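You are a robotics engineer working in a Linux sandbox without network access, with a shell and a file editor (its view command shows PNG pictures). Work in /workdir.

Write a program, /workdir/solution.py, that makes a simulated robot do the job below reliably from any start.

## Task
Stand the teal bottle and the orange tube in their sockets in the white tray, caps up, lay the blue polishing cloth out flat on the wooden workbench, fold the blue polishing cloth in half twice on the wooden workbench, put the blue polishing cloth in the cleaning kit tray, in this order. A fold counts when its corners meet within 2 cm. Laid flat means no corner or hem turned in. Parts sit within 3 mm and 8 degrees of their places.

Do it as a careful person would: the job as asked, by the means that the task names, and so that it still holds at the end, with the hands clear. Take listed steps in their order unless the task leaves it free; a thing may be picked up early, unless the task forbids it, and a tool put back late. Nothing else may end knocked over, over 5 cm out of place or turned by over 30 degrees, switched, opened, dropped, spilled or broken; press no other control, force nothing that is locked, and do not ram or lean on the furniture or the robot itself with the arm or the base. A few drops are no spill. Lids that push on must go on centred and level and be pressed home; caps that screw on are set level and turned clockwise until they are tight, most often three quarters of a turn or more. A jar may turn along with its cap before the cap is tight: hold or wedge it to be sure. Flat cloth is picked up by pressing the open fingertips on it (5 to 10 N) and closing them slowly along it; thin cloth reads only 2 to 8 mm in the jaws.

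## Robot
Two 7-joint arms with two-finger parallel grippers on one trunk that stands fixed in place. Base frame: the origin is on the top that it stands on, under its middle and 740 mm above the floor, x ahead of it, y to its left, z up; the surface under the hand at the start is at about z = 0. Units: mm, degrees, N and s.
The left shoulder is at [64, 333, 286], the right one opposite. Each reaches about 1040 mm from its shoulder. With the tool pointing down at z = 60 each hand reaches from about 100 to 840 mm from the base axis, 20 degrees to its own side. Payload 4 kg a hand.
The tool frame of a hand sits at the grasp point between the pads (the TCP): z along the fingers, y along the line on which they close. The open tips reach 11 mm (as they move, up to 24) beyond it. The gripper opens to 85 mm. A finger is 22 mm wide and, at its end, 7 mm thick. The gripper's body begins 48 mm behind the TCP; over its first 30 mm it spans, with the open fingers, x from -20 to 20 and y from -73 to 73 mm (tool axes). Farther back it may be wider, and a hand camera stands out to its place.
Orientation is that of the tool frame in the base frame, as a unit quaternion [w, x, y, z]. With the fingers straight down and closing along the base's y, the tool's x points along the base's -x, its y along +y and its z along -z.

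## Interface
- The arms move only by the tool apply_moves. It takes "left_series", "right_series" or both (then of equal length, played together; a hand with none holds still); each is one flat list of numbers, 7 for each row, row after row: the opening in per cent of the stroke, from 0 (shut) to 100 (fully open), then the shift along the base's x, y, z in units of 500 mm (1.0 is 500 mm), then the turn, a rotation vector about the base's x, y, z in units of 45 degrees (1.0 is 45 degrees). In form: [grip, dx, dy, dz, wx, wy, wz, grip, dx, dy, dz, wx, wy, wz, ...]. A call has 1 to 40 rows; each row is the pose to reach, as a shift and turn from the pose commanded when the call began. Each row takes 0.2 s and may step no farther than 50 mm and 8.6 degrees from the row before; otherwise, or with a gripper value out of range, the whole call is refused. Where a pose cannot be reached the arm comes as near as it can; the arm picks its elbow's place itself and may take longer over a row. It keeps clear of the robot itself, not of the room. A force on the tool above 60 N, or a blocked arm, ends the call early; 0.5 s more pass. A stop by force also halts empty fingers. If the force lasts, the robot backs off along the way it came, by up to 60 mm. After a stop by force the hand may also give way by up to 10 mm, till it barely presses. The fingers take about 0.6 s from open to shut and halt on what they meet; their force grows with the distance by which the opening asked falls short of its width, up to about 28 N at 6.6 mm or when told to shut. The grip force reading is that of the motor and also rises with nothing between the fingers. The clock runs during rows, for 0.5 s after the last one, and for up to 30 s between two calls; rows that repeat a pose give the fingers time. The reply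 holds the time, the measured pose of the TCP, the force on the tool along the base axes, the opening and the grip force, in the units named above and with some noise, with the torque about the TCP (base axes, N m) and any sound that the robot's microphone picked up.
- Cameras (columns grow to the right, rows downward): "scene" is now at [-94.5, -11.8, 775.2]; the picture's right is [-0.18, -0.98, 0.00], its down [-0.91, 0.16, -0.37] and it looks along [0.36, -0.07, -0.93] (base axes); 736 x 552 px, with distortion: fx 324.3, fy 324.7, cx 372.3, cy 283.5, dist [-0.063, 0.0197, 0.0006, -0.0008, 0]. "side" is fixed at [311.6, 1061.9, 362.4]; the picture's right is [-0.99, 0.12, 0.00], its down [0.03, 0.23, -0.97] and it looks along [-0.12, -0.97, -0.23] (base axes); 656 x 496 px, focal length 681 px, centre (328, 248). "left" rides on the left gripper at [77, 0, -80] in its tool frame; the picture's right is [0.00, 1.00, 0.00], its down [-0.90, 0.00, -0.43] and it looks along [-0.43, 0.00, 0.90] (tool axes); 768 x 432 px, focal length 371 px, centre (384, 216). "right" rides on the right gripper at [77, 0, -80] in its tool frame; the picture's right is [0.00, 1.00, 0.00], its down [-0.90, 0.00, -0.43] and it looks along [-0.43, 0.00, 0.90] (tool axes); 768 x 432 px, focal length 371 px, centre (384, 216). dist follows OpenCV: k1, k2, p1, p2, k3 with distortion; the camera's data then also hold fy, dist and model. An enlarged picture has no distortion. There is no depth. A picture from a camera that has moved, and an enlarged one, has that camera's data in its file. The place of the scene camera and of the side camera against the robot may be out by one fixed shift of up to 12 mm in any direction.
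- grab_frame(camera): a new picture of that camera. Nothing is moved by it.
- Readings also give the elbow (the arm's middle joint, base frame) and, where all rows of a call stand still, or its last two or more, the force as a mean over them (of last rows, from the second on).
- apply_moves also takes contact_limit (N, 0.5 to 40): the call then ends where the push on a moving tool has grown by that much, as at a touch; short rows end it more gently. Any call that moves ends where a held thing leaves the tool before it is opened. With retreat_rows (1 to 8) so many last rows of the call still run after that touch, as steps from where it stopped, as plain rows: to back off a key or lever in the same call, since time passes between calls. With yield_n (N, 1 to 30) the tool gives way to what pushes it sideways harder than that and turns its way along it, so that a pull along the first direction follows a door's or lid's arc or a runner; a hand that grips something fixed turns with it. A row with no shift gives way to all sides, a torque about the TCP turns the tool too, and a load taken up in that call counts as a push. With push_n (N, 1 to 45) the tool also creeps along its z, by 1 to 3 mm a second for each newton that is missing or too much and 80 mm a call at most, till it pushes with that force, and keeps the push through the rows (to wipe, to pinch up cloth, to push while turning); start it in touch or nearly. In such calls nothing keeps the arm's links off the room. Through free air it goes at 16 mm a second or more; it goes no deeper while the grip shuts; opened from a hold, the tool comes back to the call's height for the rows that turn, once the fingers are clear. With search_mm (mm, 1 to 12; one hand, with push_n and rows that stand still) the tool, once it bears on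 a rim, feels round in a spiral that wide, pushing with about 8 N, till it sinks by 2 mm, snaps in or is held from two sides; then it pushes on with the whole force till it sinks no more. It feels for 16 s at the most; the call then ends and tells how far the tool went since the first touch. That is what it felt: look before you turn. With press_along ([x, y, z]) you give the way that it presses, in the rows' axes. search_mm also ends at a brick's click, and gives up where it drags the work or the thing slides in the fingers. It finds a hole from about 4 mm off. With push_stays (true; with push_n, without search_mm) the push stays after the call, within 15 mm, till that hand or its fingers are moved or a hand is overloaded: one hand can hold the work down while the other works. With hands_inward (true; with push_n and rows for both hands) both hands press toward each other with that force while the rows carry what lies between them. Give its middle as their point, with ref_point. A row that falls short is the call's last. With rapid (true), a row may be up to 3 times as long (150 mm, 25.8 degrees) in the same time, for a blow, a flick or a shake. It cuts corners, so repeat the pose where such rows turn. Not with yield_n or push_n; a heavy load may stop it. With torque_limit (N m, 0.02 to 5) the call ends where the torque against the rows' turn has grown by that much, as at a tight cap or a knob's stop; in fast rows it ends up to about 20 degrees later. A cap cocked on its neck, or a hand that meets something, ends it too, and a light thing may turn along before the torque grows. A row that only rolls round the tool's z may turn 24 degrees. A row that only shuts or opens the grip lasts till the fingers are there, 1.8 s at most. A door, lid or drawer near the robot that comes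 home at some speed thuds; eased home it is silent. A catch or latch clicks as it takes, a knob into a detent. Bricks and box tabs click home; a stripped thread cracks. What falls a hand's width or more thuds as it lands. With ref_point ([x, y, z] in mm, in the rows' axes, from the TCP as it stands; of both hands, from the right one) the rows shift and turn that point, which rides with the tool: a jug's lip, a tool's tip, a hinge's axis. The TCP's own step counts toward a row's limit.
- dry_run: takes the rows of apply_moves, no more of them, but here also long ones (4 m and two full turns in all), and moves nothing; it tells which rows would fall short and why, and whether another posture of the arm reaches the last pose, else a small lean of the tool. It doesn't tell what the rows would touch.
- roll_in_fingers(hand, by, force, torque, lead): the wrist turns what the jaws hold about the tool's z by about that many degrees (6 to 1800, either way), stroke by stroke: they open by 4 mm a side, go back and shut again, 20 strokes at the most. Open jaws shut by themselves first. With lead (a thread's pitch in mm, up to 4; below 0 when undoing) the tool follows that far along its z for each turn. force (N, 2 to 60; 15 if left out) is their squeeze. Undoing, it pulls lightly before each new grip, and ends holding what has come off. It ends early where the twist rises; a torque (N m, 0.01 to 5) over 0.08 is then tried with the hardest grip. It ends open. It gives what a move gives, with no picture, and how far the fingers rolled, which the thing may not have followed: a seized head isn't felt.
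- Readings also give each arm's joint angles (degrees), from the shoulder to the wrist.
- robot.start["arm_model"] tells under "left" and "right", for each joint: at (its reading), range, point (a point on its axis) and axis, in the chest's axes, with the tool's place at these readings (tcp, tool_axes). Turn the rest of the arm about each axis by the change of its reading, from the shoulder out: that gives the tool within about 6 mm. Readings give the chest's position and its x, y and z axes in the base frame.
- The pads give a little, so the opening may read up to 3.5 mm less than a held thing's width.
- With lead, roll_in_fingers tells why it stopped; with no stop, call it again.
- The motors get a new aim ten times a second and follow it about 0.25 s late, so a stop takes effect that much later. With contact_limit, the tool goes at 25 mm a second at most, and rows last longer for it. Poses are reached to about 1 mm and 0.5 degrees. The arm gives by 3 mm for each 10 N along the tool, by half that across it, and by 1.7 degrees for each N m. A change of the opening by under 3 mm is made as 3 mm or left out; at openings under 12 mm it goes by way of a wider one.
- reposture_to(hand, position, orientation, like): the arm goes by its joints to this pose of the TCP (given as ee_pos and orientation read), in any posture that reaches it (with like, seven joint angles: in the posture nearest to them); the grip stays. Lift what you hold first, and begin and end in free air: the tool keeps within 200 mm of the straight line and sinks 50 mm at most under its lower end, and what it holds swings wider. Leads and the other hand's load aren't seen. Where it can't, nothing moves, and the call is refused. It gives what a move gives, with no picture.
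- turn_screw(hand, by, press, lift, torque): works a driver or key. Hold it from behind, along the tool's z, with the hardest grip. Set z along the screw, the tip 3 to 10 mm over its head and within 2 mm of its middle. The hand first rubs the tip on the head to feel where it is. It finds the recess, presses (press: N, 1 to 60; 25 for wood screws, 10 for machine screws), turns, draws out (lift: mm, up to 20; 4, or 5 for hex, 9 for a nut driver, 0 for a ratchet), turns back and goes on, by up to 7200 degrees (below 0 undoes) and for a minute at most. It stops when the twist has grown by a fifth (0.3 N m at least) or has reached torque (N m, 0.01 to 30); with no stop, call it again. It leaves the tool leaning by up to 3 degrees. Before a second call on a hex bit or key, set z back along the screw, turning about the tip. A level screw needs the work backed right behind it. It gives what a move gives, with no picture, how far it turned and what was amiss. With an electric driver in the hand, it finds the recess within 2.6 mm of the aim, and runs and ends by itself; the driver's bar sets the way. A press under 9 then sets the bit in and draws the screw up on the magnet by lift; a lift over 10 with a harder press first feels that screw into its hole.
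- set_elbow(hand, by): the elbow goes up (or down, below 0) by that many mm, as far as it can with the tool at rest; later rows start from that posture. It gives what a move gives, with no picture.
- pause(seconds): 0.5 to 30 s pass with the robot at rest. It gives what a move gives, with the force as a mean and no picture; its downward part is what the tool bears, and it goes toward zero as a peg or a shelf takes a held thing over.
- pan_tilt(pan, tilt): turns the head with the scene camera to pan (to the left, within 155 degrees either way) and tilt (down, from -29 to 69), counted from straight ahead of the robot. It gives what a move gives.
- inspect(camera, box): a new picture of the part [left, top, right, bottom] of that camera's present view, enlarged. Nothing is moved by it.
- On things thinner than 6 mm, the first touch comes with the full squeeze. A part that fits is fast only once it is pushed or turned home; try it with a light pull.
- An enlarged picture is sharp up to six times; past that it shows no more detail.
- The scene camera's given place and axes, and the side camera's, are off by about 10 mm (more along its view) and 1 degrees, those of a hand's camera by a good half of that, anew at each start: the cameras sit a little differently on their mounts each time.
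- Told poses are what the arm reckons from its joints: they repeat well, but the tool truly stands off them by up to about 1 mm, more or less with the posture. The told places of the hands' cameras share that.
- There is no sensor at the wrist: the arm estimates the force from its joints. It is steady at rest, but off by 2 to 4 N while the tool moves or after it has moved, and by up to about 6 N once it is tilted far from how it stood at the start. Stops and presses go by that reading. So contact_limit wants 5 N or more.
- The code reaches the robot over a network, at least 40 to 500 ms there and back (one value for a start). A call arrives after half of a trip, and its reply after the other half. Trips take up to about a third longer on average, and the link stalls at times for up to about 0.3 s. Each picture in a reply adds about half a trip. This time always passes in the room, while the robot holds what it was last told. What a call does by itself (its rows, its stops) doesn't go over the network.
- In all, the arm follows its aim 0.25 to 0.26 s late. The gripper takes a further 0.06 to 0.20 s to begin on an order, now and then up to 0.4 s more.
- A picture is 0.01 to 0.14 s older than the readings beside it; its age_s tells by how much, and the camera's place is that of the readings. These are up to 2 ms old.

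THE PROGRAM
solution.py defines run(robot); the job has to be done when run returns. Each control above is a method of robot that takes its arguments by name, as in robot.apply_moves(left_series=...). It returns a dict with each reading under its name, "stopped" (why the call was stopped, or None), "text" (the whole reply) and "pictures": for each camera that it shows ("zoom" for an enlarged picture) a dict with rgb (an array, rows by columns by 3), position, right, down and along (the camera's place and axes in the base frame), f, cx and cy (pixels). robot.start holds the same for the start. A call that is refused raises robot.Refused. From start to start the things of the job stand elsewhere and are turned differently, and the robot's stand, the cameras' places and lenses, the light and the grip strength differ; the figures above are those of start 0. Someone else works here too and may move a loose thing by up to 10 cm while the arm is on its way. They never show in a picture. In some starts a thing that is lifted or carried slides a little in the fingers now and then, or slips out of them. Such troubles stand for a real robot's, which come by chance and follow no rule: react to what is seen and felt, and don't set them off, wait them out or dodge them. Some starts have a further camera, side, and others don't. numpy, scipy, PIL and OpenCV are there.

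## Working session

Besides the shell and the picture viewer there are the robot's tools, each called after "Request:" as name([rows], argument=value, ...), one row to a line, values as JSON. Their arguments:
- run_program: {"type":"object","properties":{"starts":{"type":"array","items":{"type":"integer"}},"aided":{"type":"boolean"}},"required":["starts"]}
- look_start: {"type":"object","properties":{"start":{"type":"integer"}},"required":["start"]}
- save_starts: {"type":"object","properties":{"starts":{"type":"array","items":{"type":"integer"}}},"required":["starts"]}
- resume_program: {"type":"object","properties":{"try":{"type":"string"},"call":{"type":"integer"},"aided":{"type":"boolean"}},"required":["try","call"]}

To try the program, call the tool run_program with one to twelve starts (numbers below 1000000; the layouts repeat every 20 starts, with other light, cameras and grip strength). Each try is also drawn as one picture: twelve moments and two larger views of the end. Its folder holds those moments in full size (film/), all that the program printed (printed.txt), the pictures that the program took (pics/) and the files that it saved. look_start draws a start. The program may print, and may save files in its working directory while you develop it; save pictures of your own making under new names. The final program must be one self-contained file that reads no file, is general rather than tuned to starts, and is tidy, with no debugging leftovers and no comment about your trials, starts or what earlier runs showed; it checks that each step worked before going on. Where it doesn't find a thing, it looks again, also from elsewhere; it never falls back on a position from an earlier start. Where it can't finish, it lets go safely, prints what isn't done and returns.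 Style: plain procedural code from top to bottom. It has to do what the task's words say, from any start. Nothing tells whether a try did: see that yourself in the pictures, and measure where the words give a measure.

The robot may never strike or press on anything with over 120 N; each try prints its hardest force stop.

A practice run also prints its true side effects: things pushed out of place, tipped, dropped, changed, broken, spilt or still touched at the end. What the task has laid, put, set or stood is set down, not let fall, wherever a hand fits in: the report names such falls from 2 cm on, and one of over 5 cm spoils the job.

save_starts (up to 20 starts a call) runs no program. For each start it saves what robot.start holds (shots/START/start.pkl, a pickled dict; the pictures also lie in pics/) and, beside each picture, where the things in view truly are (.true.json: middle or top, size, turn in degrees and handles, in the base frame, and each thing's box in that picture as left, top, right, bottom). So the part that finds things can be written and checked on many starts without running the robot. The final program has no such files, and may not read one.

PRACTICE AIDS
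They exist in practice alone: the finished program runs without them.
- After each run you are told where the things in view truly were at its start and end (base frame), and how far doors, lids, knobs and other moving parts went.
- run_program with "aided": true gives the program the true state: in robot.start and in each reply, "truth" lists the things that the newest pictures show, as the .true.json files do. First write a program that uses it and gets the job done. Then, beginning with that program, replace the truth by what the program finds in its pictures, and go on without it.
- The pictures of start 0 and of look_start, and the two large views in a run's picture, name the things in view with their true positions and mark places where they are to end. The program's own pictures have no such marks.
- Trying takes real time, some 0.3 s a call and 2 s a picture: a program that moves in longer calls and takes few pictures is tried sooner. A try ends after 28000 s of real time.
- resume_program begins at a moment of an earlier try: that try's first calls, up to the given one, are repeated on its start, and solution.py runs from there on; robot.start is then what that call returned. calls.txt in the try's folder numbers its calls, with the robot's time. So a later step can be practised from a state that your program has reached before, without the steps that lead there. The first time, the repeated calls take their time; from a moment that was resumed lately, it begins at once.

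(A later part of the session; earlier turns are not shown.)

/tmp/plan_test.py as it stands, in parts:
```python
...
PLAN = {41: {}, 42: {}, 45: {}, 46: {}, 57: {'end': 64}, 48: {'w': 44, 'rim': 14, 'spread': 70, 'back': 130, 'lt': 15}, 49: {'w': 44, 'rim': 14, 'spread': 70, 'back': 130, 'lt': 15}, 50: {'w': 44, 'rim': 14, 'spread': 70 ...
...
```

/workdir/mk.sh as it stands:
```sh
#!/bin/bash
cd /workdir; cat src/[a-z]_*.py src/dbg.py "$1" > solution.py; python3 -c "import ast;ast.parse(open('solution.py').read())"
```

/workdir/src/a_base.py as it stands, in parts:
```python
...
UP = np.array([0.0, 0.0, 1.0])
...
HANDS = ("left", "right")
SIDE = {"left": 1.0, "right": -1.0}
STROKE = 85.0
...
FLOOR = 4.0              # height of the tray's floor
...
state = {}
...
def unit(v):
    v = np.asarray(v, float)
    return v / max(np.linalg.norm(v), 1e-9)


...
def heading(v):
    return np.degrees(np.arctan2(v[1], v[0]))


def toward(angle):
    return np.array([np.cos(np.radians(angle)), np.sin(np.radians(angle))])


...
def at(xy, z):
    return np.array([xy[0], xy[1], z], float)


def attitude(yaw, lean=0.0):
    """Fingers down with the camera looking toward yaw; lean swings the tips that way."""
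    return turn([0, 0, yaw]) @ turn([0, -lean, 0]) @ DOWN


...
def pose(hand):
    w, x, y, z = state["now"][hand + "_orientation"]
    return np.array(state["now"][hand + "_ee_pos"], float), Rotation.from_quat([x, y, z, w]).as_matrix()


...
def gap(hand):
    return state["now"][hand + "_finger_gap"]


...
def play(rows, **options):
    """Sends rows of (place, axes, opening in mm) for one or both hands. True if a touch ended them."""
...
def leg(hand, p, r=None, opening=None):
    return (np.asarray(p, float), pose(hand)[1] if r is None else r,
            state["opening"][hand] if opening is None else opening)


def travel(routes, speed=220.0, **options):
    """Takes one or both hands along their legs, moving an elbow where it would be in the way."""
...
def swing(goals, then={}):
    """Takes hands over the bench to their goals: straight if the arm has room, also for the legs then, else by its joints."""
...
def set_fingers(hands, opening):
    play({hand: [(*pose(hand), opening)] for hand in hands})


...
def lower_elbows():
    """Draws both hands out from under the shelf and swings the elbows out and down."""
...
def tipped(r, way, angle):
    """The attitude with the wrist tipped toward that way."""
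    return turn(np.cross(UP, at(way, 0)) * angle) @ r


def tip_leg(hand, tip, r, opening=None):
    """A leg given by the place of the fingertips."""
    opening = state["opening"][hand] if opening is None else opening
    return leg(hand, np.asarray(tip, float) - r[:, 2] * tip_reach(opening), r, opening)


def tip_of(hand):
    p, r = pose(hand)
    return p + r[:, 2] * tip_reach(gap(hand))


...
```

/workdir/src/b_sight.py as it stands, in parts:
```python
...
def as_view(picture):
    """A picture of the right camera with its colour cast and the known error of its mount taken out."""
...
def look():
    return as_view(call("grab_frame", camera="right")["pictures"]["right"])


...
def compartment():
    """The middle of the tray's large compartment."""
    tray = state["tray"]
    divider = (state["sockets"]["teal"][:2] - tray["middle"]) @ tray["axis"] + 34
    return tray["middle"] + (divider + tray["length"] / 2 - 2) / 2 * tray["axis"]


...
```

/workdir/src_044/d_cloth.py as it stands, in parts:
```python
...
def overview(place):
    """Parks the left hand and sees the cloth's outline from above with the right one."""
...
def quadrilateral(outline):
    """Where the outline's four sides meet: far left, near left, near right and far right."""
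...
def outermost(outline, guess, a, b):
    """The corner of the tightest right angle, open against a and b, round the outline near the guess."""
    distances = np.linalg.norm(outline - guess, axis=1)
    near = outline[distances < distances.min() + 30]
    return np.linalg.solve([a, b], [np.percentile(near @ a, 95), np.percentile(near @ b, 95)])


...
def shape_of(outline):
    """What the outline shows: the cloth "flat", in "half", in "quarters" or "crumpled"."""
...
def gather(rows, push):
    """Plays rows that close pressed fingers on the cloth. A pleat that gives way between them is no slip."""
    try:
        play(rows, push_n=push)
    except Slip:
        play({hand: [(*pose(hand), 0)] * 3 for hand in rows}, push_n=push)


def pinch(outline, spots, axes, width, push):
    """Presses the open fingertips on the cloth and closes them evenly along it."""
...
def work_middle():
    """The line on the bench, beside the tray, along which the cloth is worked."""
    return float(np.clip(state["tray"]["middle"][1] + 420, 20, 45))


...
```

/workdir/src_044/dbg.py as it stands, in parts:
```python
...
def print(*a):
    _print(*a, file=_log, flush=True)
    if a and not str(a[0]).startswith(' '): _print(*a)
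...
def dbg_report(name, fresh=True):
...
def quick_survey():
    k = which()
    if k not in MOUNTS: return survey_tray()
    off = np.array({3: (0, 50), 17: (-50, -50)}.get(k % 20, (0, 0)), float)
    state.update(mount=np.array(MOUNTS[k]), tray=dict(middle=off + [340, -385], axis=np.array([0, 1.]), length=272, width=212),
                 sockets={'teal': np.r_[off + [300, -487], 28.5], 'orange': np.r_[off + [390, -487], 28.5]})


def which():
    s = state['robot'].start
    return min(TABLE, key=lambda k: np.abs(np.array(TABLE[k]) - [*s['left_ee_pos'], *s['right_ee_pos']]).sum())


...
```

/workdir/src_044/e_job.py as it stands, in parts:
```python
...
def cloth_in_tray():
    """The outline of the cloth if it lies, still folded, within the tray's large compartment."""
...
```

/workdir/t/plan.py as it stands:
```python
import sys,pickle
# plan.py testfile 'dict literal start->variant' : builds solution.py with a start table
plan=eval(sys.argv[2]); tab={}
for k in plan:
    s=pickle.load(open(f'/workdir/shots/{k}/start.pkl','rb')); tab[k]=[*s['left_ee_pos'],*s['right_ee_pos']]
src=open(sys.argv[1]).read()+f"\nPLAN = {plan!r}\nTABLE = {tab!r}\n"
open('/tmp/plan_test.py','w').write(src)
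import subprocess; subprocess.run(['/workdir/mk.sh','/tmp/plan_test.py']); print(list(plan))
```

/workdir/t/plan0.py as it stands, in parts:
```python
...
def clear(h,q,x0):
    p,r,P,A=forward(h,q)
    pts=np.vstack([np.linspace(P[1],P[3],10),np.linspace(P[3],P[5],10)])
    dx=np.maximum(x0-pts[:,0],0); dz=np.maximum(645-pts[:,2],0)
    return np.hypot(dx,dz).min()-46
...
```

```bash
cd /workdir; for d in runs/043_* ; do echo "== $d"; grep -E "^(V|quarters|held|Tpinched|Thang|Tlaid|Tspread|in tray|TROUBLE)" $d/log.txt | tail -n +1 | cut -c1-150 | awk 'NR==1 || NR>2'; done; for d in runs/044_*; do echo "== $d"; grep -E "^(V|quarters|held|chewed|Thang|in tray)" $d/printed.txt | cut -c1-150; done
```

```text
== runs/043_start41
V {}
quarters x 5 0 2 1 y 6 0 -7 5 z 14 1 2 12 = 13 / 17 t118
held [11.0, 11.8]
Tpinched x 8 0 0 -1 y 22 0 -6 11 z 15 1 2 15 = 29 / 31 t138
Thang x -4 0 -8 -41 y -63 0 13 -52 z 98 9 8 57 = 76 / 117 t146
Tlaid x 3 0 -7 -41 y 20 0 12 -15 z 20 6 6 28 = 56 / 56 t150
Tspread x 3 0 -9 -35 y 3 0 11 -31 z 20 9 5 33 = 50 / 56 t154
in tray x 3 0 -10 -33 y -9 0 10 -32 z 22 7 5 38 = 47 / 58 t170
== runs/043_start42
V {}
quarters x 6 0 -1 7 y -9 0 -8 -7 z 13 1 1 11 = 10 / 16 t150
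held [4.1, 10.5]
Tpinched x 3 0 -1 -2 y 1 0 -7 -3 z 13 1 2 15 = 8 / 14 t165
Thang x 28 0 14 14 y -7 0 -2 -7 z 92 50 69 77 = 28 / 50 t174
Tlaid x 26 0 14 13 y 36 0 18 24 z 15 6 6 16 = 44 / 45 t179
Tspread x 21 0 13 13 y 19 0 17 19 z 15 5 5 15 = 28 / 30 t184
in tray x 17 0 11 13 y 13 0 15 14 z 15 5 5 13 = 21 / 23 t199
== runs/043_start45
V {}
quarters x 2 0 -3 1 y 1 0 -8 1 z 15 1 1 7 = 10 / 17 t130
held [4.8, 10.4]
Tpinched x 5 0 -5 1 y 10 0 -9 5 z 20 1 1 9 = 21 / 28 t146
Thang x 17 0 -3 3 y -28 0 -15 -22 z 95 68 70 83 = 32 / 42 t154
Tlaid x 30 0 10 16 y 10 0 -15 -5 z 20 5 5 14 = 32 / 35 t158
Tspread x 22 0 10 16 y -6 0 -16 -8 z 19 5 5 11 = 22 / 26 t162
in tray x 21 0 10 16 y -7 0 -16 -8 z 20 5 5 11 = 22 / 26 t175
== runs/043_start46
V {}
quarters x -5 0 -1 -6 y -4 0 -10 -6 z 12 1 1 5 = 10 / 13 t145
held [4.8, 10.8]
Tpinched x -4 0 -1 -10 y 10 0 -10 -6 z 15 1 1 8 = 20 / 24 t163
Thang x 37 0 6 19 y -8 0 -9 -11 z 97 54 57 82 = 37 / 57 t173
Tlaid x 38 0 12 21 y 23 0 -16 7 z 14 5 5 12 = 46 / 47 t177
Tspread x 27 0 14 20 y 8 0 -17 4 z 17 5 5 9 = 28 / 30 t182
in tray x 25 0 13 18 y 5 0 -17 2 z 18 5 5 10 = 25 / 28 t197
== runs/043_start48
V {'w': 44, 'rim': 14, 'spread': 70, 'back': 130, 'lt': 15}
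quarters x 0 0 -1 -5 y -7 0 -9 -8 z 12 1 4 11 = 9 / 13 t136
held [4.3, 6.3]
Tpinched x -1 0 -1 -11 y 5 0 -7 -4 z 11 1 5 12 = 13 / 16 t149
Thang x 47 0 41 34 y -31 0 -17 -27 z 62 14 41 47 = 56 / 73 t156
Tlaid x 49 0 49 39 y 1 0 -10 -8 z 15 5 5 15 = 50 / 50 t160
Tspread x 39 0 47 37 y -17 0 -9 -12 z 16 5 5 12 = 47 / 47 t164
in tray x 41 0 47 38 y -15 0 -7 -11 z 16 5 5 12 = 47 / 47 t176
== runs/043_start49
V {'w': 44, 'rim': 14, 'spread': 70, 'back': 130, 'lt': 15}
quarters x -2 0 -2 -4 y -5 0 -8 -10 z 14 1 4 4 = 10 / 14 t137
held [4.0, 7.6]
Tpinched x -6 0 -3 -10 y 1 0 -7 -7 z 14 1 5 5 = 12 / 14 t155
Thang x 52 0 47 38 y -52 0 -41 -45 z 66 5 40 46 = 73 / 95 t161
Tlaid x 63 0 63 53 y -28 0 -43 -44 z 19 5 5 13 = 76 / 76 t165
Tspread x 68 0 66 62 y -33 0 -43 -46 z 20 5 5 10 = 78 / 78 t170
in tray x 68 0 67 64 y -42 0 -43 -47 z 22 5 5 9 = 79 / 81 t185
== runs/043_start50
V {'w': 44, 'rim': 14, 'spread': 70, 'back': 130, 'lt': 15}
quarters x -10 0 0 -7 y -14 0 -8 -14 z 10 1 2 11 = 17 / 19 t141
held [4.0, 6.8]
Tpinched x -10 0 -2 -8 y -7 0 -7 -6 z 12 1 3 12 = 12 / 16 t159
Thang x -10 0 2 -9 y -32 0 -10 -30 z 65 59 58 64 = 33 / 34 t166
Tlaid x -14 0 -1 -11 y -5 0 -4 -3 z 16 5 5 16 = 14 / 18 t170
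Tspread x -12 0 -2 -11 y -6 0 -4 -4 z 18 5 5 14 = 13 / 18 t174
in tray x -10 0 -1 -9 y -7 0 -4 -4 z 18 5 5 14 = 12 / 17 t188
== runs/043_start51
V {'w': 44, 'rim': 14, 'spread': 70, 'back': 130, 'lt': 15}
quarters x -8 0 0 -3 y -13 0 -5 -13 z 13 1 1 12 = 15 / 19 t147
held [10.3, 1.9]
Tpinched x 1 0 -2 -5 y 10 0 -6 -7 z 15 1 1 14 = 18 / 21 t159
Thang x 9 0 -18 -58 y -82 0 14 -74 z 67 5 7 10 = 99 / 116 t167
Tlaid x 11 0 -20 -47 y -30 0 12 -82 z 28 5 5 19 = 97 / 98 t170
Tspread x 22 0 -23 -18 y -35 0 6 -97 z 31 5 5 13 = 103 / 103 t174
in tray x 23 0 -23 -15 y -37 0 7 -81 z 24 5 5 8 = 88 / 88 t187
== runs/043_start52
V {'w': 70, 'rim': 4, 'spread': 44, 'in2': 8, 'end': 66, 'back': 135}
quarters x -1 0 0 -1 y -2 0 -8 -8 z 10 1 1 8 = 8 / 10 t143
held [7.3, 10.3]
Tpinched x -1 0 0 -2 y 1 0 -8 -8 z 10 1 1 9 = 9 / 12 t156
Thang x 10 0 4 1 y -32 0 -17 -27 z 81 60 57 60 = 33 / 39 t164
Tlaid x 6 0 0 -2 y 14 0 -5 -4 z 15 5 5 14 = 19 / 22 t167
TROUBLE stopped in row 1 (left hand): the held thing left the tool; the commanded pose is now the measured one
== runs/043_start56
V {'w': 70, 'rim': 4, 'spread': 44, 'in2': 8, 'end': 66, 'back': 135}
quarters x 1 0 0 -4 y 1 0 -8 -7 z 14 1 1 7 = 9 / 15 t133
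held [4.1, 10.4]
Tpinched x 2 0 0 -3 y 5 0 -8 -6 z 18 1 1 10 = 13 / 21 t149
Thang x 10 0 7 -2 y -30 0 -12 -22 z 86 55 59 63 = 31 / 44 t159
Tlaid x 8 0 6 -2 y 18 0 1 1 z 20 5 5 15 = 19 / 24 t163
Tspread x 6 0 6 -2 y 16 0 2 0 z 19 5 5 14 = 17 / 22 t168
in tray x 9 0 6 -1 y 14 0 2 0 z 19 5 5 13 = 17 / 21 t182
== runs/043_start57
V {'end': 64}
quarters x 5 0 -1 -2 y -3 0 -10 -8 z 13 1 1 8 = 10 / 15 t147
held [8.8, 6.7]
Tpinched x 4 0 -1 -4 y 13 0 -8 -6 z 18 1 1 10 = 21 / 27 t164
Thang x 8 0 -1 -7 y -19 0 -9 -17 z 101 78 80 84 = 20 / 30 t172
Tlaid x 9 0 2 -3 y 16 0 0 1 z 17 5 5 13 = 19 / 21 t176
Tspread x 12 0 2 -1 y 15 0 1 1 z 15 5 5 13 = 19 / 21 t180
in tray x 7 0 2 0 y 3 0 1 0 z 17 5 5 11 = 7 / 14 t194
== runs/043_start58
V {'w': 70, 'rim': 4, 'spread': 44, 'in2': 8, 'end': 66, 'back': 135}
quarters x 1 0 -2 -7 y -7 0 -9 -10 z 13 1 1 11 = 12 / 15 t146
held [4.1, 6.3]
Tpinched x 2 0 -2 -7 y 4 0 -8 -5 z 14 1 1 11 = 12 / 18 t160
Thang x 6 0 5 -4 y -40 0 -22 -37 z 77 61 59 64 = 40 / 43 t170
Tlaid x 4 0 1 -6 y 13 0 -1 2 z 18 5 5 17 = 14 / 19 t174
Tspread x 6 0 1 -5 y 11 0 -2 2 z 18 5 5 16 = 14 / 19 t178
in tray x 15 0 2 1 y 14 0 -2 -1 z 18 5 5 16 = 20 / 24 t190
== runs/044_start24
V {'cap': 520, 'A': 1, 'chew': 1}
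== runs/044_start43
V {'cap': 520, 'A': 1, 'chew': 1}
== runs/044_start55
V {'cap': 520, 'A': 1, 'chew': 1}
held [3.5, 2.3]
quarters x -1 0 -1 -5 y 1 0 -10 -1 z 15 1 1 12 = 11 / 17 t255
held [7.5, 4.9]
Thang x 8 0 5 -2 y -24 0 -5 -23 z 76 35 40 60 = 25 / 48 t294
in tray x 4 0 1 -7 y 26 0 -2 13 z 18 5 5 16 = 28 / 31 t310
== runs/044_start57
V {'cap': 520, 'A': 0, 'chew': 0}
held [6.3, 3.6]
chewed [2.7, 3.1]
quarters x -14 0 -1 -9 y -15 0 -9 -18 z 10 1 1 5 = 20 / 22 t261
held [7.1, 12.4]
Thang x 21 0 20 15 y -33 0 -17 -28 z 57 48 47 49 = 39 / 40 t303
in tray x 9 0 18 13 y -20 0 -17 -20 z 17 5 5 11 = 24 / 25 t319
== runs/044_start60
V {'cap': 520, 'A': 1, 'chew': 0}
held [4.3, 3.6]
quarters x -10 0 0 -4 y -8 0 -10 -3 z 12 1 1 10 = 12 / 16 t245
held [7.2, 12.1]
Thang x 3 0 -1 2 y -31 0 -21 -24 z 57 36 41 55 = 31 / 37 t285
in tray x 3 0 14 9 y -20 0 -14 -10 z 18 5 5 11 = 20 / 24 t300
== runs/044_start61
V {'cap': 520, 'A': 0, 'chew': 0}
== runs/044_start62
V {'cap': 520, 'A': 0, 'chew': 1}
held [2.6, 4.8]
quarters x 4 0 0 2 y 5 0 -7 2 z 16 1 1 8 = 12 / 19 t271
held [3.5, 9.9]
chewed [3.5, 9.6]
chewed [3.5, 9.6]
chewed [3.5, 9.6]
Thang x 15 0 3 3 y -33 0 -15 -21 z 75 33 33 53 = 36 / 55 t322
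in tray x 21 0 18 11 y 18 0 -15 0 z 21 5 5 15 = 33 / 36 t338
== runs/044_start64
V {'cap': 520, 'A': 1, 'chew': 0}
held [2.9, 4.8]
quarters x -5 0 -3 -8 y -16 0 -10 -14 z 12 1 1 5 = 16 / 20 t257
held [3.1, 10.1]
Thang x 42 0 28 21 y -39 0 -25 -35 z 55 27 32 38 = 57 / 63 t295
== runs/044_start65
V {'cap': 520, 'A': 1, 'chew': 1}
== runs/044_start66
V {'cap': 520, 'A': 0, 'chew': 1}
held [3.2, 3.7]
quarters x -18 0 -2 -11 y -19 0 -9 -12 z 15 1 3 12 = 26 / 29 t287
held [11.3, 9.9]
chewed [10.3, 10.3]
chewed [10.3, 10.3]
chewed [9.9, 9.9]
Thang x -14 0 0 -16 y -14 0 -3 -13 z 61 52 53 60 = 20 / 22 t339
in tray x -15 0 -2 -15 y 2 0 -2 2 z 19 5 8 17 = 15 / 20 t356
== runs/044_start67
V {'cap': 520, 'A': 1, 'chew': 1}
== runs/044_start68
V {'cap': 520, 'A': 1, 'chew': 0}
held [10.4, 3.6]
chewed [10.1, 3.6]
chewed [9.5, 3.6]
chewed [3.1, 3.6]
quarters x -5 0 -1 -4 y -4 0 -9 -8 z 15 1 3 7 = 9 / 15 t299
held [3.9, 8.4]
Thang x 9 0 12 3 y -35 0 -23 -30 z 71 48 51 57 = 36 / 42 t345
```

```bash
cd /workdir; cat > t/r9.py <<'EOF'

MOUNTS = {24: [1.97, 0.83, -3.08, -0.16, 0.5, 0.15], 27: [6.72, -5.15, -7.76, 0.26, -0.08, 0.03], 45: [2.09, -0.61, 6.9, -0.18, -0.21, -0.7], 46: [-5.09, 1.76, -4.69, 0.17, -0.11, -0.04], 49: [3.19, 0.68, 6.75, -0.17, -0.09, -0.53], 50: [1.09, -3.19, -12.72, 0.27, 0.03, 0.1], 53: [3.48, -2.99, -3.76, -0.05, -0.15, 0.06], 57: [-0.04, -0.75, 1.53, -0.15, -0.12, -0.17], 59: [2.5, -3.61, -5.62, -0.02, -0.41, 0.0], 77: [0.73, -5.41, 15.64, 0.12, -0.15, -0.28], 41: [0.4, -1.38, -7.75, -0.19, -0.15, 0.2], 42: [2.79, -2.3, -11.25, -0.13, -0.03, 0.7], 43: [-4.79, -8.41, 1.67, 0.25, -0.38, -0.04], 48: [-1.47, -2.03, 9.03, 0.1, -0.08, -0.04], 51: [0.84, 3.8, 8.59, -0.56, -0.01, 0.15], 52: [-3.14, 3.97, 5.11, -0.44, -0.55, -0.31], 54: [0.15, -1.94, -7.7, 0.4, 0.15, -0.63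], 55: [3.97, -5.61, -11.12, 0.0, 0.03, -0.65], 56: [-2.62, -2.49, 22.51, -0.39, -0.16, -0.09], 58: [-0.76, -2.87, -2.93, 0.2, -0.36, 0.41]}
V = dict(cap=290, w=70, rim=4, spread=44, seq='+-d')


def dbg_finish(): pass


def tilt_bite(hands, axes, way, angle):
    tips = {hand: at(tip_of(hand), 0) for hand in hands}
    high = 18 * np.sin(np.radians(abs(angle))) + 1
    travel({hand: [tip_leg(hand, tips[hand] + 2 * UP, axes[hand], 22)] * 2
            + [tip_leg(hand, tips[hand] + high * UP, tipped(axes[hand], way, angle), 22)] for hand in hands})
    set_fingers(hands, 0)
    a = [gap(hand) for hand in hands]
    try:
        travel({hand: [tip_leg(hand, tips[hand] + 9 * UP, axes[hand], 0)] for hand in hands})
    except Slip: print('slip')
    travel({hand: [tip_leg(hand, tips[hand] + 9 * UP, axes[hand], 20)] * 2 + [tip_leg(hand, tips[hand] + 4 * UP, axes[hand], 20)] for hand in hands})
    gather({hand: [(*pose(hand), opening) for opening in (20, 20, 20, 20, 0, 0, 0)] for hand in hands}, 9)
    return a


def deep_bite(hands, axes, way):
    tips = {hand: at(tip_of(hand), 0) for hand in hands}
    travel({hand: [tip_leg(hand, tips[hand] + 2 * UP, axes[hand], 18)] * 2 + [tip_leg(hand, tips[hand] + 12 * UP, axes[hand], 18)]
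            + [tip_leg(hand, tips[hand] + at(-10 * way, z), axes[hand], 34) for z in (12, 12, 6)] for hand in hands})
    gather({hand: [(*pose(hand), opening) for opening in (34, 34, 34, 34, 24, 14, 0, 0, 0)] for hand in hands}, 11)


def put_away(outline):
    far_left, near_left, _, _ = quadrilateral(outline)
    out = unit(far_left - near_left)
    lead, way = toward(heading(out) + 90), state["tray"]["axis"]
    far, near = outermost(outline, far_left, lead, out), outermost(outline, near_left, lead, -out)
    apart, width = max(98.0, (far - near) @ out - 48), V['w']
    spots, first, last, ends = {}, {}, {}, {}
    for hand in HANDS:
        spot = (far + near) / 2 - SIDE[hand] * apart / 2 * out
        beside = outline[(np.abs((outline - spot) @ out) < 14) & ((outline - spot) @ lead > -40)]
        spots[hand] = spot + lead * (np.median(beside @ lead) - spot @ lead - width / 2 - V['rim'])
        first[hand], last[hand] = (attitude(heading(v) - 180 + SIDE[hand] * 90, 4) for v in (lead, way))
        ends[hand] = compartment() + (70 - V['rim']) * way + SIDE[hand] * apart / 2 * toward(heading(way) + 90)

    def lift(hand, back, z, tilt):
        return tip_leg(hand, at(spots[hand] - back * lead, z), tipped(first[hand], lead, tilt), 0)

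    def hold(hand, short, z, tilt, opening=0):
        return tip_leg(hand, at(ends[hand] - short * way, FLOOR + z), tipped(last[hand], way, tilt), opening)

    swing({"right": leg("right", at(spots["right"] - 110 * lead, 170), attitude(-150), width),
           "left": leg("left", at(spots["left"] + 120 * lead - 25 * out, 150), attitude(10), width)})
    pinch(outline, spots, first, width, 11)
    print('held', [gap(hand) for hand in HANDS])
    dbg_report('Tpinched')
    for kind in V['seq']:
        wedged = [hand for hand in HANDS if gap(hand) > 9]
        if wedged:
            a = deep_bite(wedged, first, lead) if kind == 'd' else tilt_bite(wedged, first, lead, 33 if kind == '+' else -33)
            print('bite', kind, a, [gap(hand) for hand in HANDS])
            look()
    travel({hand: [lift(hand, 8, 35, 5), lift(hand, 45, 110, 20), lift(hand, 70, 145, 20), hold(hand, 130, 135, 22)]
            for hand in HANDS}, 130.0)
    dbg_report('Thang')
    path = ((132, 101, 22), (95, 72, 20), (45, 42, 10), (8, 20, 0), (0, 7, 1))
    travel({hand: [hold(hand, *point) for point in path] for hand in HANDS}, 80.0)
    dbg_report('Tlaid')
    play({hand: [hold(hand, opening / 2, 7, 1, opening) for opening in np.r_[13, 13, np.linspace(13, V['spread'], 8)]]
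          for hand in HANDS}, push_n=7)
    travel({hand: [hold(hand, V['spread'] / 2, 40, 1, V['spread'])] for hand in HANDS})
    dbg_report('Tspread')
    travel({hand: [hold(hand, 10 + 22, z, 1, 44) for z in (40, 36, 8)] for hand in HANDS}, 120.0)
    play({hand: [hold(hand, 10 + opening / 2, 8, 1, opening) for opening in np.r_[44, 44, 44, np.linspace(44, 85, 6)]]
          for hand in HANDS}, push_n=7)
    travel({hand: [hold(hand, 52, 40, 3, STROKE), hold(hand, 20, 130, 10, STROKE)] for hand in HANDS}, 150.0)
    travel({"left": [leg("left", [300, 100, 170], attitude(20), STROKE)]})
    return compartment()


def run(robot):
    start = robot.start
    state.clear()
    state.update(robot=robot, now=start, model=start["arm_model"], chest=np.array(start["chest position"], float),
                 opening=dict.fromkeys(HANDS, STROKE), mount=np.zeros(6), wall=715.0, parts={}, lying={}, stage=0)
    as_view(start["pictures"]["right"])
    V.update(PLAN[which()])
    print('V', PLAN[which()])
    try:
        lower_elbows()
        quick_survey()
        place = np.array([380.0, work_middle()])
        for name, action in (('flat', spread), ('half', fold_once), ('quarters', fold_again)):
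            outline = overview(place) if name == 'flat' else outline
            place = action(outline)
            outline = overview(place)
            shape_of(outline)
            dbg_report(name, False)
        put_away(outline)
        print(cloth_in_tray() is not None)
        dbg_report('in tray')
    except (Trouble, Cap) as e:
        print('TROUBLE', e)
EOF
python3 t/plan.py t/r9.py "{41:dict(seq='+-d'),42:dict(seq='+-d',spread=76),45:dict(seq='+-d'),46:dict(seq='+-d',spread=76),48:dict(seq='-+d'),49:dict(seq='-+d',spread=76),50:dict(seq='-+d'),51:dict(seq='-+d',spread=76),52:dict(seq='d+-'),56:dict(seq='d+-',spread=76),57:dict(seq='d+-'),58:dict(seq='d+-',spread=76)}"; cat t/fake9.py | head -80
```

```text
[41, 42, 45, 46, 48, 49, 50, 51, 52, 56, 57, 58]
import sys,os,glob,json,cv2; sys.path.insert(0,'/workdir/t')
from fake import *
k=int(sys.argv[1]); off=np.array({3:(0,50),17:(-50,-50)}.get(k%20,(0,0)),float); st=G['state']
class F2(Fake):
    width=0
    def apply_moves(s,**kw):
        r=super().apply_moves(**kw)
        if s.width and 'right_series' in kw and kw['right_series'][-7]==0: r['right_finger_gap']=s.now['right_finger_gap']=s.width
        return r
f=F2(k,[[[296,162,13],[296,162,13],[296,162,13],[296,162,13]]]*2)
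def poly(P):
    P=np.array(P,float); return np.vstack([np.linspace(P[i],P[(i+1)%len(P)],int(np.linalg.norm(P[i]-P[(i+1)%len(P)])),endpoint=False) for i in range(len(P))])
def sq(x0,x1,y0,y1): return poly([[x1,y1],[x0,y1],[x0,y0],[x1,y0]])
def survey():
    st['tray']=dict(middle=off+[340,-385],axis=np.array([0,1.]),length=272,width=212); st['sockets']={'teal':np.r_[off+[299.5,-487],27.5],'orange':np.r_[off+[389.3,-487],27.5]}
    G['view_from'](np.r_[off+[345,-487],0],-115,-5,250)
G["quick_survey"]=G["survey_tray"]=survey; G['unmoved']=lambda *a:True
P={'orange':dict(colour='orange',middle=off+[330,-205],capped=True,axis=G['toward'](90),radius=9.3,length=51,floor=0.),
   'teal':dict(colour='teal',middle=off+[455,-197],capped=True,axis=G['toward'](float(os.environ.get('H',5))),radius=16,length=87,floor=0.)}
G['see_part']=lambda v,c:P[c]; G['still_there']=lambda p:True; G['see_tray']=lambda v:dict(st['tray'],view=v); G['grip_mark']=lambda c:np.zeros(432,bool); G['stands']=lambda v,c:True
_sp=G['stand_part']
def sp(c):
    f.width=2*P[c]['radius']; _sp(c); f.width=0; print('==',c,round(f.t))
G['stand_part']=sp
_la=G['lay_aside']
def la(g): _la(g); P[g['colour']]=G['spare_place'](P[g['colour']]); print('relaid at',P[g['colour']]['middle'])
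G['lay_aside']=la
def wall(v): st['wall']=738+off[0]
G['see_wall']=wall
crumple=poly(np.array([[431,176],[385,154],[300,170],[290,120],[340,-20],[385,-76],[440,-28],[470,90]])+off)
stage=[0]
for i,n in enumerate(('spread','fold_once','fold_again','put_away')):
    def wrapd(fn=G[n],i=i,n=n):
        def g(o):
            t=f.t; r=fn(o); stage[0]=i+1; print('==',n,round(f.t-t)); return r
        return g
    G[n]=wrapd()
def see(v,z=2):
    y=G['work_middle'](); x=340
    return [crumple,sq(282,572,y-140,y+150),sq(x,x+145,y-145,y+148),sq(x-3,x+145,y-158,y-8),sq(268,415,-415,-268)+off][stage[0]]
G['see_cloth']=see
_be=G['best_elbow']
def be(h,q,poses):
    r=_be(h,q,poses)
    if len(sys.argv)>2 and (r[0] or r[1]<len(poses)):
        for g in poses:
            q=G['follow'](h,q,g)
            if G['room'](h,q)<0: print('     binds',h,np.round(q),np.round(G['forward'](h,q)[2][[3,5]]).tolist()); break
    return r
G['best_elbow']=be
if len(sys.argv)>2: G['print']=print
G['run'](f)
L=open('log.txt').read() if os.path.exists('log.txt') else ''
print('END',round(f.t),f.worst,'rep',L.count('reposture'),'elbows',L.count('elbow'),'troubles',L.count('While'),'short',L.count('SHORT'))
```

```bash
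cd /workdir; sed -e "s|^G\['run'\](f)|_g=G['gap']\nG['gap']=lambda h: 10.5 if stage[0]==3 and st['opening'][h]==0 and h=='right' else _g(h)\nG['run'](f)|" t/fake9.py > t/fake10.py; cd /tmp; for k in 41 57 48; do python3 /workdir/t/fake10.py $k 2>&1 | tail -14; done
```

```text
held [2.3, 10.5]
Tpinched x 0 0 0 0 y 0 0 0 0 z 13 13 13 13 = 0 / 0 t135
bite + [10.5] [2.3, 10.5]
bite - [10.5] [2.3, 10.5]
bite d None [2.3, 10.5]
Thang x 0 0 0 0 y 0 0 0 0 z 13 13 13 13 = 0 / 0 t167
Tlaid x 0 0 0 0 y 0 0 0 0 z 13 13 13 13 = 0 / 0 t171
Tspread x 0 0 0 0 y 0 0 0 0 z 13 13 13 13 = 0 / 0 t175
== put_away 59
reach 84
shape [147. 147. 147. 147.] 0 wall 738
True
in tray x 0 0 0 0 y 0 0 0 0 z 13 13 13 13 = 0 / 0 t187
END 188 (2.0, 'left', 85) rep 5 elbows 12 troubles 0 short 0
held [2.3, 10.5]
Tpinched x 0 0 0 0 y 0 0 0 0 z 13 13 13 13 = 0 / 0 t137
bite d None [2.3, 10.5]
bite + [10.5] [2.3, 10.5]
bite - [10.5] [2.3, 10.5]
Thang x 0 0 0 0 y 0 0 0 0 z 13 13 13 13 = 0 / 0 t170
Tlaid x 0 0 0 0 y 0 0 0 0 z 13 13 13 13 = 0 / 0 t173
Tspread x 0 0 0 0 y 0 0 0 0 z 13 13 13 13 = 0 / 0 t177
== put_away 64
reach 84
shape [147. 147. 147. 147.] 0 wall 688
True
in tray x 0 0 0 0 y 0 0 0 0 z 13 13 13 13 = 0 / 0 t192
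END 192 (1.2, 'right', 99) rep 6 elbows 13 troubles 0 short 0
held [2.3, 10.5]
Tpinched x 0 0 0 0 y 0 0 0 0 z 13 13 13 13 = 0 / 0 t135
bite - [10.5] [2.3, 10.5]
bite + [10.5] [2.3, 10.5]
bite d None [2.3, 10.5]
Thang x 0 0 0 0 y 0 0 0 0 z 13 13 13 13 = 0 / 0 t167
Tlaid x 0 0 0 0 y 0 0 0 0 z 13 13 13 13 = 0 / 0 t171
Tspread x 0 0 0 0 y 0 0 0 0 z 13 13 13 13 = 0 / 0 t175
== put_away 59
reach 84
shape [147. 147. 147. 147.] 0 wall 738
True
in tray x 0 0 0 0 y 0 0 0 0 z 13 13 13 13 = 0 / 0 t187
END 188 (2.0, 'left', 85) rep 5 elbows 12 troubles 0 short 0
```

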